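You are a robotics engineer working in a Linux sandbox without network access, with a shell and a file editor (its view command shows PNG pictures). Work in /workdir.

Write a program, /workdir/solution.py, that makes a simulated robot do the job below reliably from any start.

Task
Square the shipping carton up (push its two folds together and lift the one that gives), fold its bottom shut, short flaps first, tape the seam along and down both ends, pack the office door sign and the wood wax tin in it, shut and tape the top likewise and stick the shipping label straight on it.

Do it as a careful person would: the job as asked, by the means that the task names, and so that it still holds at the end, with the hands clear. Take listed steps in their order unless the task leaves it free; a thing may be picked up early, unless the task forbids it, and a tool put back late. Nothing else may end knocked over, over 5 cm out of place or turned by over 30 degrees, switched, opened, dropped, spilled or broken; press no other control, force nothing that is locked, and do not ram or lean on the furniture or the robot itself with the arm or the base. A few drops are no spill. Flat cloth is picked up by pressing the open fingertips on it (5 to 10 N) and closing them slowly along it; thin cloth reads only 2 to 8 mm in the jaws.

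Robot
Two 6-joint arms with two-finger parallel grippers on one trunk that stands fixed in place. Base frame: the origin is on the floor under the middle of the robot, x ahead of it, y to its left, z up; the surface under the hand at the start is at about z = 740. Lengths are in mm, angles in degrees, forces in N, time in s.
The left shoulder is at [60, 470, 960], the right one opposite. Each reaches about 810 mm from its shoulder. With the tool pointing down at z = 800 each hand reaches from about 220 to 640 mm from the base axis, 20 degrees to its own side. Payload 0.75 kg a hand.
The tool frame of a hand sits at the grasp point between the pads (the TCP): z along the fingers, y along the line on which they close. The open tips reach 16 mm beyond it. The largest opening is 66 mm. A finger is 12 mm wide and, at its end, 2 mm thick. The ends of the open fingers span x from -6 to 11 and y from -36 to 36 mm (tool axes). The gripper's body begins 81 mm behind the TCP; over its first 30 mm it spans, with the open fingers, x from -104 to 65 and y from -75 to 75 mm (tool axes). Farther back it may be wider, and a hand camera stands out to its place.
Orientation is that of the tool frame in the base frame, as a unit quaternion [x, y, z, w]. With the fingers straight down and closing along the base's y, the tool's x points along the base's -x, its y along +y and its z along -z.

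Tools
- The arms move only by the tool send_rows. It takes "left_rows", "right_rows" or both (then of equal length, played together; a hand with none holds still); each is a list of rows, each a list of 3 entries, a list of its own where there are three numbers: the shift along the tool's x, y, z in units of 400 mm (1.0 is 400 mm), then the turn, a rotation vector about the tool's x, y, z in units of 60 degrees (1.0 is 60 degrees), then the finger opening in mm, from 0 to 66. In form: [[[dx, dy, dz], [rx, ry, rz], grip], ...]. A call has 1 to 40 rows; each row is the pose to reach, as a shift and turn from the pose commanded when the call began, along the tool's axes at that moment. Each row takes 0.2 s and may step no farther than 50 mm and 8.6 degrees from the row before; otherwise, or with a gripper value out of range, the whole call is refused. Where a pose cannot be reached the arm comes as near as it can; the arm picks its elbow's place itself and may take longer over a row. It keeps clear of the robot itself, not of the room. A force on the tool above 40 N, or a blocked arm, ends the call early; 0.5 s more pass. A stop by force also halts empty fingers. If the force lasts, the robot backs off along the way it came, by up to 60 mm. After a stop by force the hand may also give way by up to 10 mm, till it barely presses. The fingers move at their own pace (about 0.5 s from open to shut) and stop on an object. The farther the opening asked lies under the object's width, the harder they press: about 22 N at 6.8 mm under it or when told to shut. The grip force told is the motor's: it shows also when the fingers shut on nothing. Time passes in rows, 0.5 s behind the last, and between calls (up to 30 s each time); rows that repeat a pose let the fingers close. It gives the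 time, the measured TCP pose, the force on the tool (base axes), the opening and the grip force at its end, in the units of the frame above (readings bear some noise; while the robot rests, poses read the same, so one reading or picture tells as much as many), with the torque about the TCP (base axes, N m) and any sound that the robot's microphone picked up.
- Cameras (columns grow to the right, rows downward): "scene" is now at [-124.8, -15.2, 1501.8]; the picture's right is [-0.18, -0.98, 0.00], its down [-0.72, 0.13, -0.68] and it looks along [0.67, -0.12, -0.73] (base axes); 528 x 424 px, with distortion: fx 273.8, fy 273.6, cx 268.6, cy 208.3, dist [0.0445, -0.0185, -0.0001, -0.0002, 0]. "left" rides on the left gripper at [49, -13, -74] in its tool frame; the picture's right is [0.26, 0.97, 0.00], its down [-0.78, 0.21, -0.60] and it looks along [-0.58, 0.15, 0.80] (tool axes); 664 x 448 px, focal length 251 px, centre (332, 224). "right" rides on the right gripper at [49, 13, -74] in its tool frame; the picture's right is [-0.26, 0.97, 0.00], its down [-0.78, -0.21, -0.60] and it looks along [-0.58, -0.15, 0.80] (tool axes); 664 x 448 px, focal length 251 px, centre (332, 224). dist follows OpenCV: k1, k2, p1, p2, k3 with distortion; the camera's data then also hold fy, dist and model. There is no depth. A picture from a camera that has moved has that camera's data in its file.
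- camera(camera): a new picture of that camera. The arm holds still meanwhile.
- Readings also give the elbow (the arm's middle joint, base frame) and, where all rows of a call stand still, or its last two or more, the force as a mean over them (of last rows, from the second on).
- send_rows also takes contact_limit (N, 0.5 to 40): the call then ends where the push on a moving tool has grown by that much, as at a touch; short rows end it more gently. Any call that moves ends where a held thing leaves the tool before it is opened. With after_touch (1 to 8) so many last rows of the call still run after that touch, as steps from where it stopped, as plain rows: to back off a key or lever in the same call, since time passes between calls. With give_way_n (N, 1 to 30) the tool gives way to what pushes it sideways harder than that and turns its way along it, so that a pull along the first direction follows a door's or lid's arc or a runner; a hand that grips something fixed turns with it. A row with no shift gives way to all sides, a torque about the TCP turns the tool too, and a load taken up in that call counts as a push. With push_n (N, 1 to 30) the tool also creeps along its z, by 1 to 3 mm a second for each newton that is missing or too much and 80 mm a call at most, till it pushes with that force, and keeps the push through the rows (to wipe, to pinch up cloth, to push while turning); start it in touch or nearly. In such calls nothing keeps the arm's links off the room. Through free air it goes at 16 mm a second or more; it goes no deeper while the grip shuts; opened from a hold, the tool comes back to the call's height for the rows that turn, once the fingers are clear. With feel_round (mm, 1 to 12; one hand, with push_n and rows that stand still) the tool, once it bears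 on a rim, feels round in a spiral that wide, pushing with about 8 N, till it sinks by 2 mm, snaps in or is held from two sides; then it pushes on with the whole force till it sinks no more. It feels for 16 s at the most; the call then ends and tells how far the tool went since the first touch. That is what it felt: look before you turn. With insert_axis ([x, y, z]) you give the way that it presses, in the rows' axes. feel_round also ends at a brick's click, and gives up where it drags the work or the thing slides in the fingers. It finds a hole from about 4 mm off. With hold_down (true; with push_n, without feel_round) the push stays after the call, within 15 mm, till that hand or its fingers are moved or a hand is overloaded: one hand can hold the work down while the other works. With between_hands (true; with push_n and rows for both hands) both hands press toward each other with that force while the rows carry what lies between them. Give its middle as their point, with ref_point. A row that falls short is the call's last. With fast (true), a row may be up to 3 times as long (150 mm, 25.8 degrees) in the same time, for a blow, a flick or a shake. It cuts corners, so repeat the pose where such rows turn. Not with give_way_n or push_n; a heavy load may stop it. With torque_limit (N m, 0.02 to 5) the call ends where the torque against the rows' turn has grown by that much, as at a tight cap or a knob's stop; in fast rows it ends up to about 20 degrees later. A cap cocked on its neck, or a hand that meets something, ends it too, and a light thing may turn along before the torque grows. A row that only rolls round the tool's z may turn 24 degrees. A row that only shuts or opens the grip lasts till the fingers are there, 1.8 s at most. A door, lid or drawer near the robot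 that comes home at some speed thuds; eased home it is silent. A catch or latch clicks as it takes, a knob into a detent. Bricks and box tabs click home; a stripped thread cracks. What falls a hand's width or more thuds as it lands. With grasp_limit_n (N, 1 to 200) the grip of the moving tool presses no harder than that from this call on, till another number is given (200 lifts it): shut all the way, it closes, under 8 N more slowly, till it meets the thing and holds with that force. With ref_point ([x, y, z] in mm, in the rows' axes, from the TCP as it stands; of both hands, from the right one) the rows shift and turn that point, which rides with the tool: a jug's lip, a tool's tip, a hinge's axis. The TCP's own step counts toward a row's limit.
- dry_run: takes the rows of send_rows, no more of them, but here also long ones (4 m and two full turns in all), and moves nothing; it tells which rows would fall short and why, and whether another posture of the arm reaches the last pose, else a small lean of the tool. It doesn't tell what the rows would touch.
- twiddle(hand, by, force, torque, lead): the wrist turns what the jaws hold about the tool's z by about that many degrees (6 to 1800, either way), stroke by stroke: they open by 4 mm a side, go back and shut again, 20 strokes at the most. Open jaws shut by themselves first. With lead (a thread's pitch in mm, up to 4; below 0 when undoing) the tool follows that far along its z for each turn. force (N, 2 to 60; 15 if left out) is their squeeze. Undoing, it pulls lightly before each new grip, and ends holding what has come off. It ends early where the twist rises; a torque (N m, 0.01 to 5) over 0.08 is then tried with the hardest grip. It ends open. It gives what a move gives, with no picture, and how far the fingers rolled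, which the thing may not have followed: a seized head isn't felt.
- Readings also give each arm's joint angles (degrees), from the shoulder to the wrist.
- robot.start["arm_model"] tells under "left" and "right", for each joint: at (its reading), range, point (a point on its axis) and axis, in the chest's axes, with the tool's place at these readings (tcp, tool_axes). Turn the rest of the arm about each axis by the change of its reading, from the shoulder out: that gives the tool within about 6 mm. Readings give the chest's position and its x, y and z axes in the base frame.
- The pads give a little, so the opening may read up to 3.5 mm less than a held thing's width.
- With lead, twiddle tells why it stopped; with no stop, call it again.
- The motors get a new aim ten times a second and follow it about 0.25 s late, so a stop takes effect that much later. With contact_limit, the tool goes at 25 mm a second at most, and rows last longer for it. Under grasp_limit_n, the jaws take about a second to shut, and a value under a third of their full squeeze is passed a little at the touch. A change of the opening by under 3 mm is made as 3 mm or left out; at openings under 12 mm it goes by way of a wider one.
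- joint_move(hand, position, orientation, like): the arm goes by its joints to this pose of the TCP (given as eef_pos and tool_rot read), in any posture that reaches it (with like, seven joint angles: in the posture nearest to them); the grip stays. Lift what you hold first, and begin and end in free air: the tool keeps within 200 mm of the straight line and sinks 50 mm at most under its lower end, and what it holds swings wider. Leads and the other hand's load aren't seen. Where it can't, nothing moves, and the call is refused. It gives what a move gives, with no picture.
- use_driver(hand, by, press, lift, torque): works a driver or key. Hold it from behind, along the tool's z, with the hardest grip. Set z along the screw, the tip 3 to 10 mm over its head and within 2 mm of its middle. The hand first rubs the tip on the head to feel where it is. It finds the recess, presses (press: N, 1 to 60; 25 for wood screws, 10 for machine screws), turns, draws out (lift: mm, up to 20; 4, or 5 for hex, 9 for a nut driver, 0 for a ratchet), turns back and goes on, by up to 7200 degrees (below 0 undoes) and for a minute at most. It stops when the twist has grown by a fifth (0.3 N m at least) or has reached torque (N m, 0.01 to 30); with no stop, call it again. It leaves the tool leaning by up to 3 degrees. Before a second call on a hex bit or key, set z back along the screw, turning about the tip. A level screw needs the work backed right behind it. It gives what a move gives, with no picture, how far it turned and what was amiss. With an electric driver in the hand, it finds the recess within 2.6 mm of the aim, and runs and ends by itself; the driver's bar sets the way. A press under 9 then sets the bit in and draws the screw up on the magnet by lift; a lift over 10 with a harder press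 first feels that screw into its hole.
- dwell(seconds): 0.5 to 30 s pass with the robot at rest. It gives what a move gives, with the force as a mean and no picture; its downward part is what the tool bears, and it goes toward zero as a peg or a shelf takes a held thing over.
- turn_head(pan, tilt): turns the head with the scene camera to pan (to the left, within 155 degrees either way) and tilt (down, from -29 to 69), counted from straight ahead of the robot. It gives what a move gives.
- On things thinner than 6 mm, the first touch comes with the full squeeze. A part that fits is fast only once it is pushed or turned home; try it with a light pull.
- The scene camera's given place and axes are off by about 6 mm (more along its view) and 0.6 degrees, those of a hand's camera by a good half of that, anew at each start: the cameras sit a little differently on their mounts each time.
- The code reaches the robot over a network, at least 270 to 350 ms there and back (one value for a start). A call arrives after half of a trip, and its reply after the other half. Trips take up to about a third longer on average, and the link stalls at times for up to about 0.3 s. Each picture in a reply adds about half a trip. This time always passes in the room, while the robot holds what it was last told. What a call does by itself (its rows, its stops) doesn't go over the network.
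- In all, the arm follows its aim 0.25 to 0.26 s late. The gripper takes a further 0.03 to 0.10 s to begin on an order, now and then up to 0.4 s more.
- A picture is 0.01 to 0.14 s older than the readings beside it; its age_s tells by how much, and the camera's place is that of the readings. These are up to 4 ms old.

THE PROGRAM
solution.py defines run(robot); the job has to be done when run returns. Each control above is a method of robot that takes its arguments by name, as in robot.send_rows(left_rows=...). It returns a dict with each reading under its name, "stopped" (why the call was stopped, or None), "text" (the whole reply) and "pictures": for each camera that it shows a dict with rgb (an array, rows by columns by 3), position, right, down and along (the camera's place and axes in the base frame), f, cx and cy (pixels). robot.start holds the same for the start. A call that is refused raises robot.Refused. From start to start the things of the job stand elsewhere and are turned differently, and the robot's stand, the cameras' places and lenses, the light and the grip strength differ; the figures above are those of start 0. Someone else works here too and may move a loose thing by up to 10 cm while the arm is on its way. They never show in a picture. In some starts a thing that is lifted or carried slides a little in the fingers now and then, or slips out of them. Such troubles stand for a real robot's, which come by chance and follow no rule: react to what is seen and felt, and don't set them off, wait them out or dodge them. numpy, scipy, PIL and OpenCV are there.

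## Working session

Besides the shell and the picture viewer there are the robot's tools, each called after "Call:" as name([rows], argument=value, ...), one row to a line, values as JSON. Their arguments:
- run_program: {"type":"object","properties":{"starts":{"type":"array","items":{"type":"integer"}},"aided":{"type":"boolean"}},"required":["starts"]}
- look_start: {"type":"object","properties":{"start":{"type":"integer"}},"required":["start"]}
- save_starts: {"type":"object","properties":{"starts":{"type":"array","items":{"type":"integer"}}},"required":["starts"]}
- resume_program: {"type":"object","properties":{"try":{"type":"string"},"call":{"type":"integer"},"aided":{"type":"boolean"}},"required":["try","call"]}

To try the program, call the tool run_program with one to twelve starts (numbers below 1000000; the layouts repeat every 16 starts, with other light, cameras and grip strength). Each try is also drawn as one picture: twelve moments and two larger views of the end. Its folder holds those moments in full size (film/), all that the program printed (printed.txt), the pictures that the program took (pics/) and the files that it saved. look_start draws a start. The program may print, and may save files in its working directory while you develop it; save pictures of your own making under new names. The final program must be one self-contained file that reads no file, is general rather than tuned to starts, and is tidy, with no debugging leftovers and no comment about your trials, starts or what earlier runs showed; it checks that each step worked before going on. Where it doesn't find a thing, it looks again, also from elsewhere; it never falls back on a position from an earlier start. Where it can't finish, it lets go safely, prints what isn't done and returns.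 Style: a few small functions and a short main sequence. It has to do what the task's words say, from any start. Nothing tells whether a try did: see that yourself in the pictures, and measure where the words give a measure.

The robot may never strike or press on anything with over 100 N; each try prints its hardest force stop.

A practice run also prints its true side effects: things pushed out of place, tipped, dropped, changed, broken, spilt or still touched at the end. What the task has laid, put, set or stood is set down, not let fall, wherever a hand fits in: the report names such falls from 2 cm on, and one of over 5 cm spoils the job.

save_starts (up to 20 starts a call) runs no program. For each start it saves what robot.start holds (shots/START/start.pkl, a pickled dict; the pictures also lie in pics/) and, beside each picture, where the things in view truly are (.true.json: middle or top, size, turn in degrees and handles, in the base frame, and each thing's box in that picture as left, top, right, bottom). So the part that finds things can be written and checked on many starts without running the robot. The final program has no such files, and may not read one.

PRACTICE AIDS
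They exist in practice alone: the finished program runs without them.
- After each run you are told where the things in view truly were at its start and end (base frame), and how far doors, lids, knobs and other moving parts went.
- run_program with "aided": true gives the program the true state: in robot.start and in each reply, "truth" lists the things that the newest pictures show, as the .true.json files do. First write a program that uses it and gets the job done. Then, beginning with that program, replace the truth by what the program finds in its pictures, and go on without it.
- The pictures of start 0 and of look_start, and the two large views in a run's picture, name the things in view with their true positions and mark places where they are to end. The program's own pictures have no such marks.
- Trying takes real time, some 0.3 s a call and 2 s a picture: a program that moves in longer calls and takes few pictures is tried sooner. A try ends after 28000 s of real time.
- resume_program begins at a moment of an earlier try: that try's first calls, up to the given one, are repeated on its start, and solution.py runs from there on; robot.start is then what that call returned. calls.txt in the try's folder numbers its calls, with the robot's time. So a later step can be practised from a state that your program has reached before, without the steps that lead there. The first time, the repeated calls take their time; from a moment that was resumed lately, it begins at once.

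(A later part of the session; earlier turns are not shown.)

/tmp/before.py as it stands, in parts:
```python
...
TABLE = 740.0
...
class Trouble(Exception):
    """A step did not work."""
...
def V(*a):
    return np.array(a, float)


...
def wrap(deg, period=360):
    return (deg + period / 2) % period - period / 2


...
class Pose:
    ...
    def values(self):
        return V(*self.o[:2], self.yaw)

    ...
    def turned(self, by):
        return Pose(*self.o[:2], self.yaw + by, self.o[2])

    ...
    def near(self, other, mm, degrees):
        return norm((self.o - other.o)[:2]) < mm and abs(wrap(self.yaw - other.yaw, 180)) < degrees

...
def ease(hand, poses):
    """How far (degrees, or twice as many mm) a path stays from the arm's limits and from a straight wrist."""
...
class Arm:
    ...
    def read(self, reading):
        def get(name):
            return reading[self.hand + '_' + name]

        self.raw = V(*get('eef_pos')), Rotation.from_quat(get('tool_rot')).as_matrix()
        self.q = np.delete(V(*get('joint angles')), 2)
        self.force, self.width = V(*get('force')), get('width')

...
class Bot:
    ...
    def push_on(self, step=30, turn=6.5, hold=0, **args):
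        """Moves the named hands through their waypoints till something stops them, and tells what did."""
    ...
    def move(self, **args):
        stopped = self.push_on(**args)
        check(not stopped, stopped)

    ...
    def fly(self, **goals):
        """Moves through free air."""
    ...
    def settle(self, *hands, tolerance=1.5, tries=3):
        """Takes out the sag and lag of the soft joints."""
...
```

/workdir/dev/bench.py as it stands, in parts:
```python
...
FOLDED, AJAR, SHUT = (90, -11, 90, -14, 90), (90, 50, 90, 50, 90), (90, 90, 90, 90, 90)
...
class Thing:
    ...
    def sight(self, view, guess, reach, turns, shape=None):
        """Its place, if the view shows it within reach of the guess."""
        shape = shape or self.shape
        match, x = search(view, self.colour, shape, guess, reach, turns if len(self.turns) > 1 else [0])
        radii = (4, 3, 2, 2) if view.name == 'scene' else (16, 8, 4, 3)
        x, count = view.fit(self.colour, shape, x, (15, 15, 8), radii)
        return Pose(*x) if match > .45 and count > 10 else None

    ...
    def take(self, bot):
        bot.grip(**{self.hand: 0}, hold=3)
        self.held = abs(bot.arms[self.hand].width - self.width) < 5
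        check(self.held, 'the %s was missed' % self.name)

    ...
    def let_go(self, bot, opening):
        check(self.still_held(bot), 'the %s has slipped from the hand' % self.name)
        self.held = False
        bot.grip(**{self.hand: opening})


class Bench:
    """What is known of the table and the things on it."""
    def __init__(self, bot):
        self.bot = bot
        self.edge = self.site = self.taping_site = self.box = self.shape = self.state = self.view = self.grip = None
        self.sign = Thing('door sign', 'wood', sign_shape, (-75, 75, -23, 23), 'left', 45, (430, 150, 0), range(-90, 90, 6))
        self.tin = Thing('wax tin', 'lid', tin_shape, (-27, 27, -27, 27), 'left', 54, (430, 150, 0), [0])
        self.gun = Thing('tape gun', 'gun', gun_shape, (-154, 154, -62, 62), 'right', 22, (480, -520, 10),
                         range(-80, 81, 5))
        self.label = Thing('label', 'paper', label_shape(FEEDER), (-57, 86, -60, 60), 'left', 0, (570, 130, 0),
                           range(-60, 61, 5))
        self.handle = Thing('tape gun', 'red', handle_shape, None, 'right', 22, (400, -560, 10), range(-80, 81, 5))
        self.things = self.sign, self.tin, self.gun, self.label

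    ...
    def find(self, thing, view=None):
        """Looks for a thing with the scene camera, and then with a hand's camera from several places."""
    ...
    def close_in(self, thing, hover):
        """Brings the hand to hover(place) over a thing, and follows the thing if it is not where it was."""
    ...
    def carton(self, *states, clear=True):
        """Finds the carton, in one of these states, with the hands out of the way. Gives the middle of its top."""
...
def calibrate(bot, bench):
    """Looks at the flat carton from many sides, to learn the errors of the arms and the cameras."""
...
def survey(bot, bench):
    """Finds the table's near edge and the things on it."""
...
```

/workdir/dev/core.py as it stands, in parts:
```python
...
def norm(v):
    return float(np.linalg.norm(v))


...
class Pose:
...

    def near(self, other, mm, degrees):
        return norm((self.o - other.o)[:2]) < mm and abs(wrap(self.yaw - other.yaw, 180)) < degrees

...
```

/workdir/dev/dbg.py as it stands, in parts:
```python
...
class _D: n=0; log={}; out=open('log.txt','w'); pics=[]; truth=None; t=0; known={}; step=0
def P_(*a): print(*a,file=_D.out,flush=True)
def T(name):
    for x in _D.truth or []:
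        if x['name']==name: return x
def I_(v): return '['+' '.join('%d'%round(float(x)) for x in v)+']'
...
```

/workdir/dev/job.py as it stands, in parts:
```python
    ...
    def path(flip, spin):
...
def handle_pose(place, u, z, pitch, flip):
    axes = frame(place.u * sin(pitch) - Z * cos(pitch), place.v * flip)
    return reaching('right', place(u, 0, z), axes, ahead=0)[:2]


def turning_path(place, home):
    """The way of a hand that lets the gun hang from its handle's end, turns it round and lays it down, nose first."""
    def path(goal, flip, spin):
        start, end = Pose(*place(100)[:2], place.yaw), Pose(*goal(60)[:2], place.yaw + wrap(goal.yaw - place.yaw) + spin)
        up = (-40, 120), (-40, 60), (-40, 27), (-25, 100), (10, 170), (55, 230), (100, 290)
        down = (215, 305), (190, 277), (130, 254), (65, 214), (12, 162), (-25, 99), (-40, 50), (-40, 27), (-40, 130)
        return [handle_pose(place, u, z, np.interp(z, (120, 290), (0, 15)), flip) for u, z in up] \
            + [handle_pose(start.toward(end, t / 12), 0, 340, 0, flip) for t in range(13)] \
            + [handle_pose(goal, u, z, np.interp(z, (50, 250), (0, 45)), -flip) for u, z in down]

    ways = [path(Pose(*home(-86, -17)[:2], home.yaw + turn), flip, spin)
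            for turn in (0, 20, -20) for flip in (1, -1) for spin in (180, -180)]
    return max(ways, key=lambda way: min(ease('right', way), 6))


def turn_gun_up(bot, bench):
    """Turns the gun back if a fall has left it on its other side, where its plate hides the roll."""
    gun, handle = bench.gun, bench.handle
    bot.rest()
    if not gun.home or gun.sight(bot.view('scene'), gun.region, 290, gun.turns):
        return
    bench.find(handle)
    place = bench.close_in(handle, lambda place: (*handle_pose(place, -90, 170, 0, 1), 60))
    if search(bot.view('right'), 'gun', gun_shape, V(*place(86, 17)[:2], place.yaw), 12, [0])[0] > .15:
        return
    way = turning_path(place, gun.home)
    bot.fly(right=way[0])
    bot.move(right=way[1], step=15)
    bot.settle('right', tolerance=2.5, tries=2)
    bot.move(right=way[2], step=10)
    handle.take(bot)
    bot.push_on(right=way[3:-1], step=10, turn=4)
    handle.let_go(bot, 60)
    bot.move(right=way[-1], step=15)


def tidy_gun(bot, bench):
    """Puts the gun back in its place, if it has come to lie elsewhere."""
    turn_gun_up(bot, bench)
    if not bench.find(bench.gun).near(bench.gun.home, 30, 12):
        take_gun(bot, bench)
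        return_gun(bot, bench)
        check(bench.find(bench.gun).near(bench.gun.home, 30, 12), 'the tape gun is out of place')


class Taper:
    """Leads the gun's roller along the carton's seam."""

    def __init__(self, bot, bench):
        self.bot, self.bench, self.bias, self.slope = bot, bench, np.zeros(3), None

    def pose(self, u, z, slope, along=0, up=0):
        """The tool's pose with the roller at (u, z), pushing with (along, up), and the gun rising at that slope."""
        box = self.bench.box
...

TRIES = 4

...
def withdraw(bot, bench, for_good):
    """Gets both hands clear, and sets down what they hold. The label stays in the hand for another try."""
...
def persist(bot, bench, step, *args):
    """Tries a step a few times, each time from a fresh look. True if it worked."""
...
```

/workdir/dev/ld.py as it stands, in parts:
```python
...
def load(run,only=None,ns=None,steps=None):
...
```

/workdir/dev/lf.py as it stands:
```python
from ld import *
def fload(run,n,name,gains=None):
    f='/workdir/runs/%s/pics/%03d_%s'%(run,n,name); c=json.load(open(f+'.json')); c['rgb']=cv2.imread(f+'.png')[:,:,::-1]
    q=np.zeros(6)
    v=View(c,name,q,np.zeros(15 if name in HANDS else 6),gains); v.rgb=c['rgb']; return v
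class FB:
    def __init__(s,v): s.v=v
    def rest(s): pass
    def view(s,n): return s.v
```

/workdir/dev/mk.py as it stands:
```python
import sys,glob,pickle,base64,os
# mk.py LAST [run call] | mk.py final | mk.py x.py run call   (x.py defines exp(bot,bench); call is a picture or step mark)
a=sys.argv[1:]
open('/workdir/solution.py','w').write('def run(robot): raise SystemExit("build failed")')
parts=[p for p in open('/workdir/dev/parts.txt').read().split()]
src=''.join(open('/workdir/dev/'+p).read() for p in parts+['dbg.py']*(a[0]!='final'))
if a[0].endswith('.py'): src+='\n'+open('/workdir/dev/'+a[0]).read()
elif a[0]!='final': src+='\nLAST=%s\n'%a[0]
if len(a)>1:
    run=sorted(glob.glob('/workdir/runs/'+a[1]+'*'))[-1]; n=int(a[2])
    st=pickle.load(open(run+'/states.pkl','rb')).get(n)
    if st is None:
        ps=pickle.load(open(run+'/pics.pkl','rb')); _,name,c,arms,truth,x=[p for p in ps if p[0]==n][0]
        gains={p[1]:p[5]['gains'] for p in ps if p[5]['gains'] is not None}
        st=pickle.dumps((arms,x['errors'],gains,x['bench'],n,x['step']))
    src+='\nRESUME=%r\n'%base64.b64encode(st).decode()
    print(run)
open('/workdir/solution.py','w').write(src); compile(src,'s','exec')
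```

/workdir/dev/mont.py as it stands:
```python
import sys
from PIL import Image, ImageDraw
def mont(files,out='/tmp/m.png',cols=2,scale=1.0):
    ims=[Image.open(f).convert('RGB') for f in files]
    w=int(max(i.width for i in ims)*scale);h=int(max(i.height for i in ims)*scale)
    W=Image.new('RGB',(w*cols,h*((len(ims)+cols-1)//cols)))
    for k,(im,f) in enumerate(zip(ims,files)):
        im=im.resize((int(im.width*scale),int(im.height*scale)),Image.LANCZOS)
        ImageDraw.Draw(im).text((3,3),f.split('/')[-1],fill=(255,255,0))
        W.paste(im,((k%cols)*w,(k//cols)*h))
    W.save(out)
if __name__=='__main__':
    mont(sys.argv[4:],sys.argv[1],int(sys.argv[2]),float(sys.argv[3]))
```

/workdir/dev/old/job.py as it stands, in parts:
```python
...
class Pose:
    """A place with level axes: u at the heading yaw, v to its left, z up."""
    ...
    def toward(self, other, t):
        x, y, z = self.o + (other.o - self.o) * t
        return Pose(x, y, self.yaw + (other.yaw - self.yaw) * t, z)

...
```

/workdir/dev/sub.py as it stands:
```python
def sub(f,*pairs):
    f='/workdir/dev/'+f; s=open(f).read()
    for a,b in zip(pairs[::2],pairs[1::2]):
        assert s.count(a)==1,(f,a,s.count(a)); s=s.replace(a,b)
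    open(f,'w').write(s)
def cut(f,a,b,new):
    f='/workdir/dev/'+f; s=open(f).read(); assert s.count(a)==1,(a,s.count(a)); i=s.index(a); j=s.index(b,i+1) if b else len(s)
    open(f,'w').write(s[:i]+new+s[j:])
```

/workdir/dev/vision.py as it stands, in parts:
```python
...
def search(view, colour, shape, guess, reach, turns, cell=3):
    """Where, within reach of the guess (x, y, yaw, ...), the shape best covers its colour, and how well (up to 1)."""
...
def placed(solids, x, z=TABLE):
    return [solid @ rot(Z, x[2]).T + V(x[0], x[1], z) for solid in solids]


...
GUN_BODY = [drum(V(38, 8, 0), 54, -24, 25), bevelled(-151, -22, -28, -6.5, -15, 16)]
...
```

View /tmp/m.png

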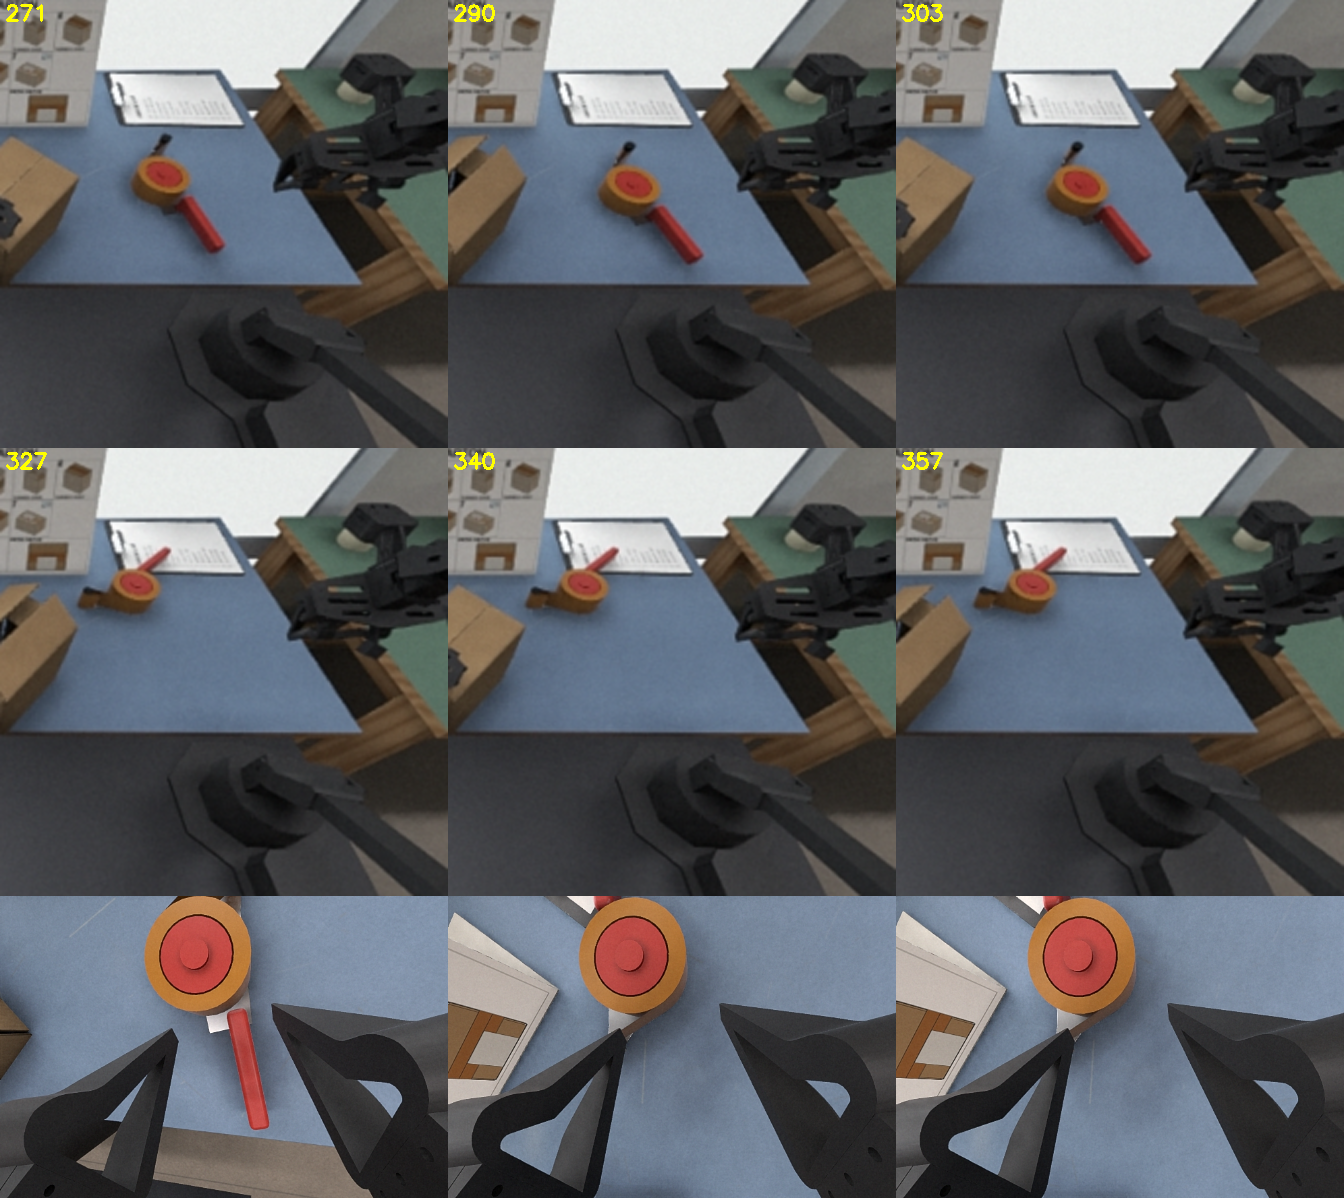

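```bash
cd /workdir; cat > /tmp/c.py <<'E'
import cv2,numpy as np,glob
t=[];b=[]
for r in (50,51,53):
    d='runs/092_start%d/'%r
    sc=sorted(glob.glob(d+'p*_scene.png')); rt=sorted(glob.glob(d+'p*_right.png'))[-2:]
    n=int(rt[0].split('/p')[1][:3]); s=[f for f in sc if int(f.split('/p')[1][:3])<n][-1]
    t.append(cv2.resize(cv2.imread(s)[130:280,330:480],(360,360),interpolation=cv2.INTER_CUBIC)); b.append(cv2.resize(cv2.imread(rt[0]),(360,243))); print(s,rt[0])
cv2.imwrite('/tmp/m.png',np.vstack([np.hstack(t),np.hstack(b)]))
E
python3 /tmp/c.py
```

```text
runs/092_start50/p070_scene.png runs/092_start50/p072_right.png
runs/092_start51/p080_scene.png runs/092_start51/p082_right.png
runs/092_start53/p078_scene.png runs/092_start53/p080_right.png
```

View /tmp/m.png

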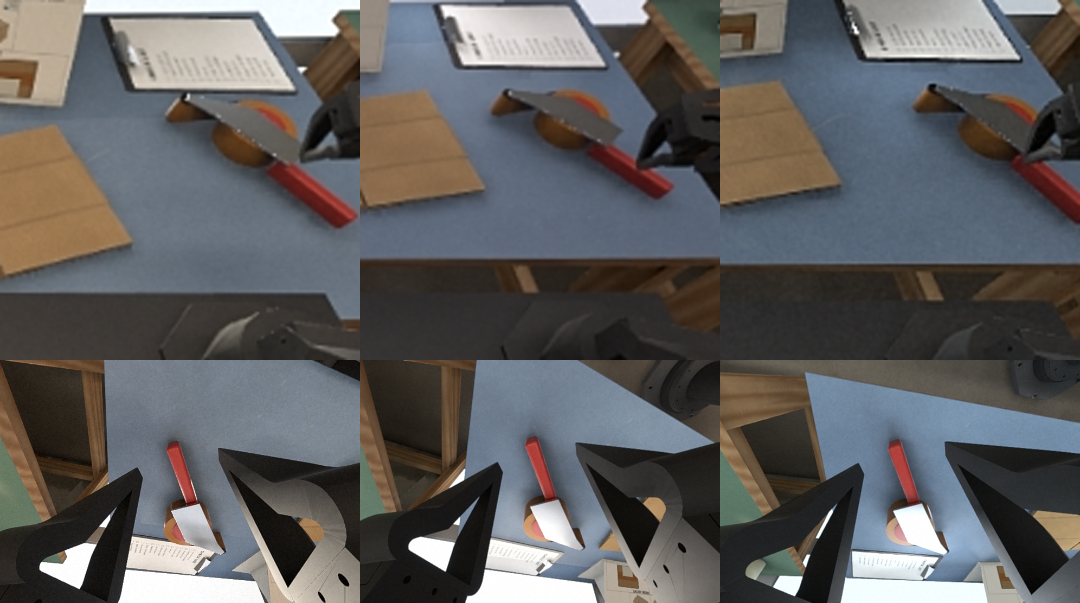

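```bash
cd /workdir/dev; cat > /tmp/e.py <<'E'
import sys; sys.path.insert(0,'/workdir/dev')
from sub import sub
s=open('job.py').read()
a=s.index('def turning_path(place, home):'); b=s.index('class Taper:')
new='''def swinging_way(place, goal):
    """The way of a hand that takes the gun by the middle of its handle, and sets that down at the goal."""
    def way(pitch, flip, spin):
        end = Pose(*goal.o[:2], place.yaw + wrap(goal.yaw - place.yaw) + spin)
        stations = (0, 120), (0, 60), (0, 27), (0, 70), *[(t / 12, 110) for t in range(13)], (1, 70), (1, 27), (1, 130)
        return [handle_pose(place.toward(end, t), 15, z, pitch, flip) for t, z in stations]

    ways = [way(pitch, flip, spin) for spin in (0, 360, -360) for pitch in (0, 20, -20) for flip in (1, -1)]
    return max(ways, key=lambda way: min(ease('right', way), 6))


def turning_way(place, goal):
    """The way of a hand that lets the gun hang from its handle's end, turns it round and lays it down, nose first."""
    def way(goal, flip, spin):
        start, end = Pose(*place(100)[:2], place.yaw), Pose(*goal(60)[:2], place.yaw + wrap(goal.yaw - place.yaw) + spin)
        up = (-40, 120), (-40, 60), (-40, 27), (-25, 100), (10, 170), (55, 230), (100, 290)
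        down = (215, 305), (190, 277), (130, 254), (65, 214), (12, 162), (-25, 99), (-40, 50), (-40, 27), (-40, 130)
        return [handle_pose(place, u, z, np.interp(z, (120, 290), (0, 15)), flip) for u, z in up] \\
            + [handle_pose(start.toward(end, t / 12), 0, 340, 0, flip) for t in range(13)] \\
            + [handle_pose(goal, u, z, np.interp(z, (50, 250), (0, 45)), -flip) for u, z in down]

    ways = [way(goal.turned(turn), flip, spin) for turn in (0, 20, -20) for flip in (1, -1) for spin in (180, -180)]
    return max(ways, key=lambda way: min(ease('right', way), 6))


def sight_handle(bot, bench):
    """The place of the gun's handle, headed for the roll, and whether the gun lies on its other side."""
    def match(option):
        place, flipped = option
        solids = [(solid + V(86, 17, 0)) * V(1, -1 if flipped else 1, 1) for solid in GUN_BODY]
        return sum(search(view, 'gun', lambda x: placed(solids, x, TABLE + 29), place.values, 12, [0])[0] for view in views)

    bench.find(bench.handle)
    views = [bot.view('scene')]
    place = bench.close_in(bench.handle, lambda place: (*handle_pose(place, -90, 170, 0, 1), 60))
    views.append(bot.view('right'))
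    return max(((place.turned(turn), flipped) for turn in (0, 180) for flipped in (False, True)), key=match)


def move_gun(bot, bench, way):
    bot.fly(right=way[0])
    bot.move(right=way[1], step=15)
    bot.settle('right', tolerance=2.5, tries=2)
    bot.move(right=way[2], step=10)
    bench.handle.take(bot)
    bot.push_on(right=way[3:-1], step=10, turn=4)
    bench.handle.let_go(bot, 60)
    bot.move(right=way[-1], step=15)


def tidy_gun(bot, bench):
    """Lays the gun back in its place, if it has come to lie elsewhere or, after a fall, on its other side."""
    gun = bench.gun
    for _ in range(4):
        bot.rest()
        place = gun.sight(bot.view('scene'), gun.region, 290, gun.turns)
        if not gun.home or place and place.near(gun.home, 30, 12) and place.u @ gun.home.u > 0:
            return
        (place, flipped), goal = sight_handle(bot, bench), Pose(*gun.home(-86, -17)[:2], gun.home.yaw)
        way = turning_way(place, goal)
        move_gun(bot, bench, way if flipped and ease('right', way) > 0 else swinging_way(place, goal))
    raise Trouble('the tape gun is out of place')


'''
s=s[:a]+new+s[b:]
s=s.replace('    turn_gun_up(bot, bench)\n    bench.carton((shape, FOLDED)','    tidy_gun(bot, bench)\n    bench.carton((shape, FOLDED)').replace('TRIES = 4','TRIES = 6')
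open('job.py','w').write(s)
sub('bench.py',"""(480, -520, 10),
                         range(-80, 81, 5))""","""(480, -520, 10),
                         range(-180, 180, 5))""","(400, -560, 10), range(-80, 81, 5))","(460, -530, 0), range(-90, 90, 5))")
E
python3 /tmp/e.py; grep -n "turn_gun_up\|turning_path" job.py; cat > h7.py <<'E'
from lf import *
np.set_printoptions(precision=2)
b=Bench(None)
def sc(view,place):
    return np.array([search(view, 'gun', lambda x: placed([(solid + V(86, 17, 0)) * V(1, -1 if f else 1, 1) for solid in GUN_BODY], x, TABLE + 29), place.turned(t).values, 12, [0])[0] for t in (0,180) for f in (0,1)])
for r in (50,51,53):
    vs=load('092_start%d'%r)
    for i,v in enumerate(vs):
        if v.name=='right' and v.n>39 and vs[i-1].name=='scene':
            s=vs[i-1]; p=b.handle.sight(s,b.handle.region,290,b.handle.turns); p2=b.handle.sight(v,p.values,120,range(-40,41,5))
            g=b.gun.sight(s,b.gun.region,290,b.gun.turns)
            print(r,v.n,p.values.round(),p2.values.round(),sc(s,p2),sc(v,p2),g and g.values.round())
E
python3 h7.py; cat dbg.py | head -60
```

```text
50 42 [ 370. -599.    6.] [ 369. -597.    6.] [ 0.77  0.31 -0.01  0.01] [ 0.47  0.04 -0.04 -0.03] [ 453. -568.    7.]
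50 72 [ 383. -732.   30.] [ 386. -738.   31.] [0.23 0.32 0.01 0.01] [-0.08  0.13  0.01  0.02] None
51 50 [ 419. -603.   12.] [ 418. -600.   15.] [ 0.78  0.35 -0.    0.06] [ 0.45  0.06 -0.03 -0.01] [ 496. -561.   15.]
51 82 [ 447. -731.   38.] [ 451. -737.   40.] [ 0.22  0.31 -0.01 -0.03] [-0.06  0.12  0.06  0.06] None
53 50 [ 385. -633.   -1.] [ 386. -630.    1.] [0.82 0.31 0.09 0.09] [ 0.28  0.02 -0.04 -0.  ] [ 470. -612.    1.]
53 80 [ 400. -768.   24.] [ 404. -775.   26.] [ 0.24  0.34 -0.02  0.04] [-0.08  0.03 -0.01  0.06] None


# ---------------------------------------------------------------- DEV ONLY
import time as _tm, pickle as _pk, base64 as _b64, traceback as _tb, json as _js
np.set_printoptions(precision=1, suppress=True, linewidth=190)
class _D: n=0; log={}; out=open('log.txt','w'); pics=[]; truth=None; t=0; known={}; step=0
def P_(*a): print(*a,file=_D.out,flush=True)
def T(name):
    for x in _D.truth or []:
        if x['name']==name: return x
def I_(v): return '['+' '.join('%d'%round(float(x)) for x in v)+']'
def tstate():
    o=[]
    for x in _D.truth or []:
        n=x['name']
        if n.startswith('shipping carton'):
            n=''.join(w[0] for w in n.split()[2:]) if 'back' not in n else 'B'+''.join(w[0] for w in n.split()[3:])
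            if 'now' in x:
                if abs(x['now'])>1 and n not in('Bw','rw') and not(n.endswith('bf') and _D.step>10 and x['now']>86): o.append('%s=%.0f'%(n,x['now']))
            elif n=='': o.append('C%s y%.0f t%s'%(I_(x['centre']),x['yaw'],x.get('tilt')))
    return ' '.join(sorted(o))
_call=Bot.call
def call(self,name,**a):
    t0=_tm.time()
    try: r=_call(self,name,**a)
    finally:
        t0=_tm.time()-t0
        if t0>25: P_('   SLOW %.0f s real'%t0)
        if t0>200: raise RuntimeError('slow simulator')
    _D.n+=1; _D.t=r.get('clock',_D.t)
    if r.get('truth'):
        _D.truth=r['truth']
        for x in r['truth']:
            if x['name'] in ('office door sign','wood wax tin','red tape gun','label feeder','leaflet','shipping label'):
                old=_D.known.get(x['name'])
                if old is not None and norm(V(*x['centre'])-old)>8 and not any(a.grip<1 for a in self.arms.values()) and (x['name'] in('label feeder','leaflet') or x['centre'][2]<775): P_('   MOVED',x['name'],I_(old),I_(x['centre']),x.get('tilt'))
                _D.known[x['name']]=V(*x['centre'])
    if name=='camera':
        _D.pics.append((_D.n,a['camera'],{k:v for k,v in r['pictures'][a['camera']].items() if k!='rgb'},_pk.loads(_pk.dumps({h:x.__dict__ for h,x in self.arms.items()})),_D.truth,dict(errors=self.errors,gains=self.gains.get(a['camera']),bench=_bs(_D.bench),step=_D.step)))
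        cv2.imwrite('p%03d_%s.png'%(_D.n,a['camera']),r['pictures'][a['camera']]['rgb'][:,:,::-1])
        if _D.step: P_('#%d pic %s'%(_D.n,a['camera']))
    ex=[l for l in r['text'].split('\n') if not l.startswith(('left_','right_','chest','head','clock','left joints','right joints','taken','stops so','stopped'))]
    if ex: P_('   !',' | '.join(ex)[:200])
    return r
Bot.call=call
_play=Bot.play
def play(self,dense,options):
    st=_play(self,dense,options)
    s='#%d %.0fs %s'%(_D.n,_D.t,next((f.name for f in _tb.extract_stack()[::-1] if f.name not in('play','rise','push_on','move','fly','hover','rest','grip','settle','go','lead','take','let_go','press_down')),''))
    for h in dense:
        a=self.arms[h]; m=-a.miss()
        s+=' %s%s e%s F%s w%.0f'%(h[0].upper(),I_(a.pose[0]),I_(m[:3]),I_(a.force),a.width)
    if _D.step: P_(s,('STOP '+st[11:70]) if st else '',tstate())
    return st
Bot.play=play
_tp=Bench.taped
def taped(self):
    line=[self.box(u) for u in range(-105,106,15)]+[self.box(-114,0,z) for z in range(-10,-61,-10)]
    w=self.view.at(self.view.warm,np.array([[p+self.box.v*v for v in range(-52,53,2)] for p in line])); e=w-(w[:,:1]+w[:,-1:])/2; m=e>.13
    r=_tp(self); P_('   TAPED',r,I_(100*np.minimum(e[:,22],e[:,30])),'mid',I_([(np.arange(-52,53,2)[k].mean() if k.any() else 99) for k in m[[0,3,7,11,14,16]]])); return r
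```

```bash
cd /workdir/dev; cat > /tmp/e.py <<'E'
import sys; sys.path.insert(0,'/workdir/dev')
from sub import sub
sub('core.py','''    def near(self, other, mm, degrees):
        return norm((self.o - other.o)[:2]) < mm and abs(wrap(self.yaw - other.yaw, 180)) < degrees''','''    def near(self, other, mm, degrees, period=180):
        return norm((self.o - other.o)[:2]) < mm and abs(wrap(self.yaw - other.yaw, period)) < degrees''')
sub('job.py','''    gun = bench.gun
    for _ in range(4):
        bot.rest()
        place = gun.sight(bot.view('scene'), gun.region, 290, gun.turns)
        if not gun.home or place and place.near(gun.home, 30, 12) and place.u @ gun.home.u > 0:
            return
        (place, flipped), goal = sight_handle(bot, bench), Pose(*gun.home(-86, -17)[:2], gun.home.yaw)
''','''    gun = bench.gun
    gun.place, goal = gun.home, Pose(*gun.home(-86, -17)[:2], gun.home.yaw)
    for _ in range(4):
        bot.rest()
        place = gun.sight(bot.view('scene'), gun.region, 290, gun.turns)
        if place and place.near(gun.home, 30, 12, 360):
            return
        place, flipped = sight_handle(bot, bench)
        if not flipped and place.near(goal, 22, 8, 360):
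            return
''','''    tidy_gun(bot, bench)
    bench.carton((shape, FOLDED)''','''    if bench.gun.home:
        tidy_gun(bot, bench)
    bench.carton((shape, FOLDED)''')
E
python3 /tmp/e.py; cat > xswing.py <<'E'
def gs(tag):
    g=T('red tape gun'); c=T('clipboard'); P_('  GUN',tag,g and (I_(g['centre']),g['yaw'],g.get('tilt')),c and (I_(c['centre']),c['yaw']))
def exp(bot,bench):
    calibrate(bot,bench); _D.step=1; survey(bot,bench); bench.gun.home=bench.gun.place; gs('home')
    for k,(f,goal) in enumerate([(swinging_way,Pose(690,-560,135)),(turning_way,Pose(610,-600,165)),(swinging_way,Pose(470,-480,-85))]):
        P_('=== case',k)
        try:
            place,flipped=sight_handle(bot,bench); way=f(place,goal); P_('ease',ease('right',way),flipped)
            move_gun(bot,bench,way); bot.rest(); bot.view('scene'); gs('scattered')
        except Trouble as t:
            P_('TROUBLE',t); withdraw(bot,bench,False)
        P_('RESULT',persist(bot,bench,tidy_gun)); bot.view('scene'); gs('end')
LAST=0
E
python3 mk.py xswing.py; sed -n 60,140p dbg.py | grep -n "exp"
```

```text
(no output)
```

Call:
run_program(starts=[60,61,62], aided=true)

```text
start 60: the program ran to its end; ended at 347 s after 156 calls; force stops 0; side effects: none; picture: runs/094_start60/film.png
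truly, at the start (base frame, mm): shipping carton middle [420.0, -105.0, 742.0], turned -90.0 degrees; office door sign middle [384.0, 41.0, 752.0], turned 176.0 degrees; shipping carton inside top [375.0, -105.0, 818.0], turned -90.0 degrees; wood wax tin middle [342.0, 157.0, 753.0], turned -52.0 degrees; shipping label middle [520.0, 160.0, 815.0], turned -90.0 degrees; shipping carton front bottom flap middle [331.0, -105.0, 742.0], turned to 0.0 degrees (shut 90.0, open 0.0); shipping carton left wall middle [420.0, -70.0, 748.0], turned to 2.0 degrees (shut 90.0, open 0.0); shipping carton left bottom flap middle [335.0, -70.0, 748.0], turned to 0.0 degrees (shut 90.0, open 0.0); shipping carton back wall middle [420.0, -255.0, 751.0], turned to 178.0 degrees (shut 90.0, open 0.0); shipping carton back bottom flap middle [331.0, -255.0, 751.0], turned to 0.0 degrees (shut 90.0, open 0.0); shipping carton front top flap middle [509.0, -105.0, 742.0], turned to 0.0 degrees (shut 90.0, open 0.0); shipping carton left top flap middle [505.0, -70.0, 748.0], turned to 0.0 degrees (shut 90.0, open 0.0); shipping carton back top flap middle [509.0, -255.0, 751.0], turned to 0.0 degrees (shut 90.0, open 0.0); label feeder middle [546.0, 160.0, 777.0], turned -90.0 degrees; leaflet middle [779.0, -180.0, 873.0], turned -90.0 degrees; red tape gun middle [439.0, -516.0, 769.0], turned 10.0 degrees
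truly, at the end (base frame, mm): shipping carton middle [440.0, -4.0, 746.0], turned -92.0 degrees; office door sign middle [402.0, 131.0, 752.0], turned 180.0 degrees; shipping carton inside top [395.0, -5.0, 822.0], turned -92.0 degrees; wood wax tin middle [342.0, 180.0, 753.0], turned -46.0 degrees; shipping label middle [520.0, 160.0, 815.0], turned -90.0 degrees; red tape gun middle [438.0, -515.0, 769.0], turned 10.0 degrees
truly, parts that move: shipping carton front bottom flap turns from 90 (shut) to 0 (open) degrees: 0 at the start, 0 to 0 on the way, 0 at the end; shipping carton left wall turns from 90 (shut) to 0 (open) degrees: 2 at the start, 2 to 2 on the way, 2 at the end; shipping carton left bottom flap turns from 90 (shut) to 0 (open) degrees: 0 at the start, 0 to 0 on the way, 0 at the end; shipping carton back wall turns from 90 (shut) to 0 (open) degrees: 178 at the start, 178 to 178 on the way, 178 at the end; shipping carton back bottom flap turns from 90 (shut) to 0 (open) degrees: 0 at the start, 0 to 0 on the way, 0 at the end; shipping carton front top flap turns from 90 (shut) to 0 (open) degrees: 0 at the start, 0 to 0 on the way, -0 at the end; shipping carton left top flap turns from 90 (shut) to 0 (open) degrees: 0 at the start, 0 to 0 on the way, 0 at the end; shipping carton back top flap turns from 90 (shut) to 0 (open) degrees: 0 at the start, 0 to 0 on the way, 0 at the end
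step 1 345s

start 61: the program ran to its end; ended at 446 s after 246 calls; force stops 0; side effects: none; picture: runs/094_start61/film.png
truly, at the start (base frame, mm): shipping carton middle [469.0, -147.0, 742.0], turned -75.0 degrees; office door sign middle [474.0, 88.0, 752.0], turned 19.0 degrees; shipping carton inside top [426.0, -158.0, 818.0], turned -75.0 degrees; wood wax tin middle [444.0, 184.0, 753.0], turned 113.0 degrees; shipping label middle [640.0, 133.0, 815.0], turned -108.0 degrees; shipping carton back bottom flap middle [421.0, -315.0, 751.0], turned to 0.0 degrees (shut 90.0, open 0.0); shipping carton back wall middle [507.0, -292.0, 751.0], turned to 178.0 degrees (shut 90.0, open 0.0); shipping carton front bottom flap middle [383.0, -170.0, 742.0], turned to 0.0 degrees (shut 90.0, open 0.0); shipping carton left bottom flap middle [378.0, -135.0, 748.0], turned to 0.0 degrees (shut 90.0, open 0.0); shipping carton left wall middle [460.0, -113.0, 748.0], turned to 2.0 degrees (shut 90.0, open 0.0); shipping carton back top flap middle [593.0, -270.0, 751.0], turned to 0.0 degrees (shut 90.0, open 0.0); shipping carton left top flap middle [542.0, -92.0, 748.0], turned to 0.0 degrees (shut 90.0, open 0.0); leaflet middle [770.0, -261.0, 873.0], turned -87.0 degrees; label feeder middle [665.0, 125.0, 777.0], turned -108.0 degrees; red tape gun middle [552.0, -608.0, 769.0], turned 0.0 degrees
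truly, at the end (base frame, mm): shipping carton middle [435.0, -137.0, 742.0], turned -96.0 degrees; office door sign middle [474.0, 88.0, 752.0], turned 19.0 degrees; shipping carton inside top [390.0, -133.0, 818.0], turned -96.0 degrees; wood wax tin middle [444.0, 184.0, 753.0], turned 113.0 degrees; shipping label middle [640.0, 133.0, 815.0], turned -108.0 degrees; shipping carton right bottom flap middle [331.0, -313.0, 744.0], turned to -0.0 degrees (shut 90.0, open 0.0); red tape gun middle [521.0, -518.0, 789.0], turned 151.0 degrees; shipping carton back bottom flap middle [331.0, -278.0, 751.0], turned to 0.0 degrees (shut 90.0, open 0.0); shipping carton right wall middle [416.0, -322.0, 744.0], turned to 2.0 degrees (shut 90.0, open 0.0); shipping carton back wall middle [420.0, -287.0, 751.0], turned to 178.0 degrees (shut 90.0, open 0.0)
truly, parts that move: shipping carton back bottom flap turns from 90 (shut) to 0 (open) degrees: 0 at the start, 0 to 0 on the way, 0 at the end; shipping carton back wall turns from 90 (shut) to 0 (open) degrees: 178 at the start, 178 to 178 on the way, 178 at the end; shipping carton front bottom flap turns from 90 (shut) to 0 (open) degrees: 0 at the start, 0 to 0 on the way, 0 at the end; shipping carton left bottom flap turns from 90 (shut) to 0 (open) degrees: 0 at the start, 0 to 0 on the way, 0 at the end; shipping carton left wall turns from 90 (shut) to 0 (open) degrees: 2 at the start, 2 to 2 on the way, 2 at the end; shipping carton back top flap turns from 90 (shut) to 0 (open) degrees: 0 at the start, 0 to 0 on the way, 0 at the end; shipping carton left top flap turns from 90 (shut) to 0 (open) degrees: 0 at the start, 0 to 0 on the way, 0 at the end; shipping carton front top flap turns from 90 (shut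) to 0 (open) degrees: 0 at the start, 0 to 0 on the way, 0 at the end
Trouble: the tape gun does not stay in sight
Trouble: the tape gun does not stay in sight
Trouble: the tape gun does not stay in sight
Trouble: the tape gun does not stay in sight
Trouble: the tape gun does not stay in sight
Trouble: the tape gun does not stay in sight
step 1 445s

start 62: the program ran to its end; ended at 358 s after 164 calls; force stops 0; side effects: none; picture: runs/094_start62/film.png
truly, at the start (base frame, mm): office door sign middle [349.0, 54.0, 752.0], turned -11.0 degrees; shipping carton inside top [449.0, -225.0, 818.0], turned -103.0 degrees; wood wax tin middle [335.0, -47.0, 753.0], turned 79.0 degrees; shipping label middle [535.0, 46.0, 815.0], turned -117.0 degrees; shipping carton back bottom flap middle [373.0, -361.0, 751.0], turned to 0.0 degrees (shut 90.0, open 0.0); shipping carton front bottom flap middle [406.0, -215.0, 742.0], turned to 0.0 degrees (shut 90.0, open 0.0); shipping carton back wall middle [459.0, -381.0, 751.0], turned to 178.0 degrees (shut 90.0, open 0.0); shipping carton left bottom flap middle [418.0, -182.0, 748.0], turned to 0.0 degrees (shut 90.0, open 0.0); shipping carton left wall middle [501.0, -201.0, 748.0], turned to 2.0 degrees (shut 90.0, open 0.0); shipping carton back top flap middle [546.0, -401.0, 751.0], turned to 0.0 degrees (shut 90.0, open 0.0); shipping carton front top flap middle [579.0, -255.0, 742.0], turned to 0.0 degrees (shut 90.0, open 0.0); shipping carton left top flap middle [583.0, -220.0, 748.0], turned to 0.0 degrees (shut 90.0, open 0.0); label feeder middle [558.0, 35.0, 777.0], turned -117.0 degrees; leaflet middle [739.0, -322.0, 873.0], turned -92.0 degrees; red tape gun middle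 [456.0, -607.0, 769.0], turned 8.0 degrees
truly, at the end (base frame, mm): shipping carton middle [454.0, -211.0, 742.0], turned -113.0 degrees; office door sign middle [349.0, 54.0, 752.0], turned -11.0 degrees; shipping carton inside top [413.0, -193.0, 818.0], turned -113.0 degrees; wood wax tin middle [335.0, -47.0, 753.0], turned 79.0 degrees; shipping label middle [535.0, 46.0, 815.0], turned -117.0 degrees; shipping carton right bottom flap middle [303.0, -347.0, 744.0], turned to 0.0 degrees (shut 90.0, open 0.0); shipping carton back bottom flap middle [313.0, -314.0, 751.0], turned to 0.0 degrees (shut 90.0, open 0.0); shipping carton right wall middle [381.0, -381.0, 744.0], turned to 2.0 degrees (shut 90.0, open 0.0); shipping carton back wall middle [395.0, -349.0, 751.0], turned to 178.0 degrees (shut 90.0, open 0.0); red tape gun middle [453.0, -605.0, 769.0], turned 8.0 degrees; shipping carton back top flap middle [477.0, -384.0, 751.0], turned to 0.5 degrees (shut 90.0, open 0.0)
truly, parts that move: shipping carton back bottom flap turns from 90 (shut) to 0 (open) degrees: 0 at the start, 0 to 0 on the way, 0 at the end; shipping carton front bottom flap turns from 90 (shut) to 0 (open) degrees: 0 at the start, 0 to 0 on the way, 0 at the end; shipping carton back wall turns from 90 (shut) to 0 (open) degrees: 178 at the start, 178 to 178 on the way, 178 at the end; shipping carton left bottom flap turns from 90 (shut) to 0 (open) degrees: 0 at the start, 0 to 0 on the way, -0 at the end; shipping carton left wall turns from 90 (shut) to 0 (open) degrees: 2 at the start, 2 to 2 on the way, 2 at the end; shipping carton back top flap turns from 90 (shut) to 0 (open) degrees: 0 at the start, 0 to 0.5 on the way, 0.5 at the end; shipping carton front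 top flap turns from 90 (shut) to 0 (open) degrees: 0 at the start, 0 to 0.1 on the way, 0.1 at the end; shipping carton left top flap turns from 90 (shut) to 0 (open) degrees: 0 at the start, -0.1 to 0 on the way, -0.1 at the end
step 1 357s
```

```bash
cd /workdir; for s in 60 61 62; do echo == $s; grep "GUN\|case\|ease\|RESULT\|TROUBLE\|STOP\|!" runs/094_start$s/log.txt | cut -c1-170 | head -30; done; python3 dev/mont.py /tmp/m.png 3 .8 $(ls runs/094_start61/p*_scene.png | tail -1) $(ls runs/094_start61/p*_right.png | tail -2)
```

```text
== 60
  GUN home ('[439 -516 769]', 10.0, 0) None
=== case 0
ease 8.406725085885903 False
  GUN scattered None None
RESULT True
  GUN end ('[446 -520 769]', 11.0, 0) None
=== case 1
ease -5.723449081103098 False
   ! right hand out of reach, approached as far as the arm can: row 23 (row 23: joint 5 at its end (1 is at the shoulder); short by 8.0 mm and 3.0 degrees)
#96 219s move_gun R[477 -505 1035] e[0 0 -1] F[8 -2 -3] w22 STOP ut of reach C[421 -105 742] y-91 t0
  GUN scattered ('[506 -399 769]', -174.0, 1) None
RESULT True
  GUN end ('[446 -517 769]', 11.0, 0) None
=== case 2
ease 26.202800165218115 False
  GUN scattered ('[484 -568 769]', -86.0, 0) None
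RESULT True
  GUN end ('[438 -515 769]', 10.0, 0) None
== 61
  GUN home None None
=== case 0
ease 8.406725085885903 False
  GUN scattered None None
RESULT True
  GUN end None None
=== case 1
ease -5.723449081103098 False
   ! right hand out of reach, approached as far as the arm can: row 24 (row 24: joint 5 at its end (1 is at the shoulder); short by 8.0 mm and 3.0 degrees)
#100 228s move_gun R[455 -493 1036] e[2 -2 6] F[5 0 -3] w22 STOP ut of reach C[435 -137 742] y-96 t0
  GUN scattered ('[521 -518 789]', 151.0, 90) None
RESULT False
  GUN end ('[521 -518 789]', 151.0, 90) None
=== case 2
TROUBLE the tape gun does not stay in sight
RESULT False
  GUN end ('[521 -518 789]', 151.0, 90) None
== 62
  GUN home ('[456 -607 769]', 8.0, 0) None
=== case 0
ease 8.406725085885903 False
  GUN scattered None None
RESULT True
  GUN end ('[455 -606 769]', 9.0, 0) None
=== case 1
ease -5.723449081103098 False
   ! right hand out of reach, approached as far as the arm can: row 22 (row 22: joint 5 at its end (1 is at the shoulder); short by 6.0 mm and 3.0 degrees)
#93 213s move_gun R[482 -513 1041] e[0 0 0] F[5 0 -2] w22 STOP ut of reach C[453 -211 742] y-113 t0 lw=2
  GUN scattered ('[479 -648 767]', -149.0, 176) None
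RESULT True
  GUN end ('[453 -602 769]', 9.0, 0) None
=== case 2
ease 29.960735237287878 False
  GUN scattered ('[484 -567 769]', -86.0, 0) None
RESULT True
  GUN end ('[453 -605 769]', 8.0, 0) None
```

View /tmp/m.png

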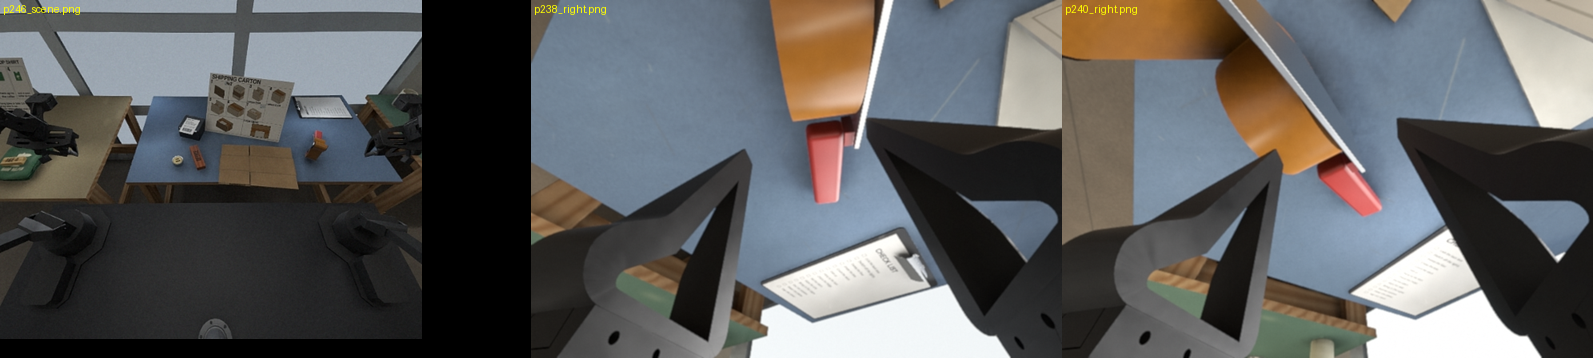

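```bash
cd /workdir; cat > /tmp/ends.py <<'E'
import cv2,numpy as np,glob,sys
t=[]
for d in sorted(glob.glob('runs/%s_start*'%sys.argv[1])):
    f=sorted(glob.glob(d+'/pics/*_scene.png'))[-1]
    im=cv2.resize(cv2.imread(f)[165:275,240:360],None,fx=3,fy=3,interpolation=cv2.INTER_CUBIC)
    cv2.putText(im,d.split('start')[1],(5,20),0,.7,(0,255,255),2); t.append(im)
while len(t)%4: t.append(t[0]*0)
cv2.imwrite('/tmp/m.png',np.vstack([np.hstack(t[i:i+4]) for i in range(0,len(t),4)]))
E
python3 /tmp/ends.py 093; cat runs/093_start64/printed.txt runs/093_start68/printed.txt; ls runs/093_start64/pics | grep png | awk -F_ '$1>=260' | tr '\n' ' '
```

```text
Trouble: the tape does not cover the seam
Trouble: the carton has been moved
Done.
Trouble: a pose is out of reach
Done.
264_scene.png 265_scene.png 266_scene.png 270_scene.png 288_scene.png 289_scene.png 292_scene.png 299_scene.png 303_scene.png 309_scene.png 310_scene.png 313_right.png 323_right.png 324_scene.png 361_right.png 362_scene.png 372_scene.png 378_scene.png 379_scene.png 380_scene.png 384_scene.png 390_scene.png 391_scene.png 394_right.png 404_right.png 405_scene.png 440_right.png 441_scene.png 451_scene.png 452_scene.png 453_scene.png 454_scene.png 455_scene.png 457_scene.png 464_scene.png 467_scene.png 475_scene.png 478_scene.png 491_scene.png 492_scene.png 493_scene.png 496_scene.png 502_scene.png 503_scene.png 505_left.png 516_scene.png 524_left.png 526_scene.png 527_scene.png 529_left.png 537_scene.png 545_left.png 547_scene.png 550_scene.png 558_scene.png 561_scene.png 574_scene.png 575_scene.png 579_scene.png 593_scene.png 594_scene.png 595_scene.png 596_scene.png 600_scene.png 617_scene.png 618_scene.png 621_scene.png 628_scene.png 632_scene.png 638_scene.png 639_scene.png 642_right.png 653_right.png 654_scene.png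 690_right.png 691_scene.png 701_scene.png 702_scene.png 703_scene.png 704_scene.png 705_scene.png 706_scene.png 710_left.png 721_scene.png 728_scene.png 732_scene.png 737_scene.png 758_scene.png 
```

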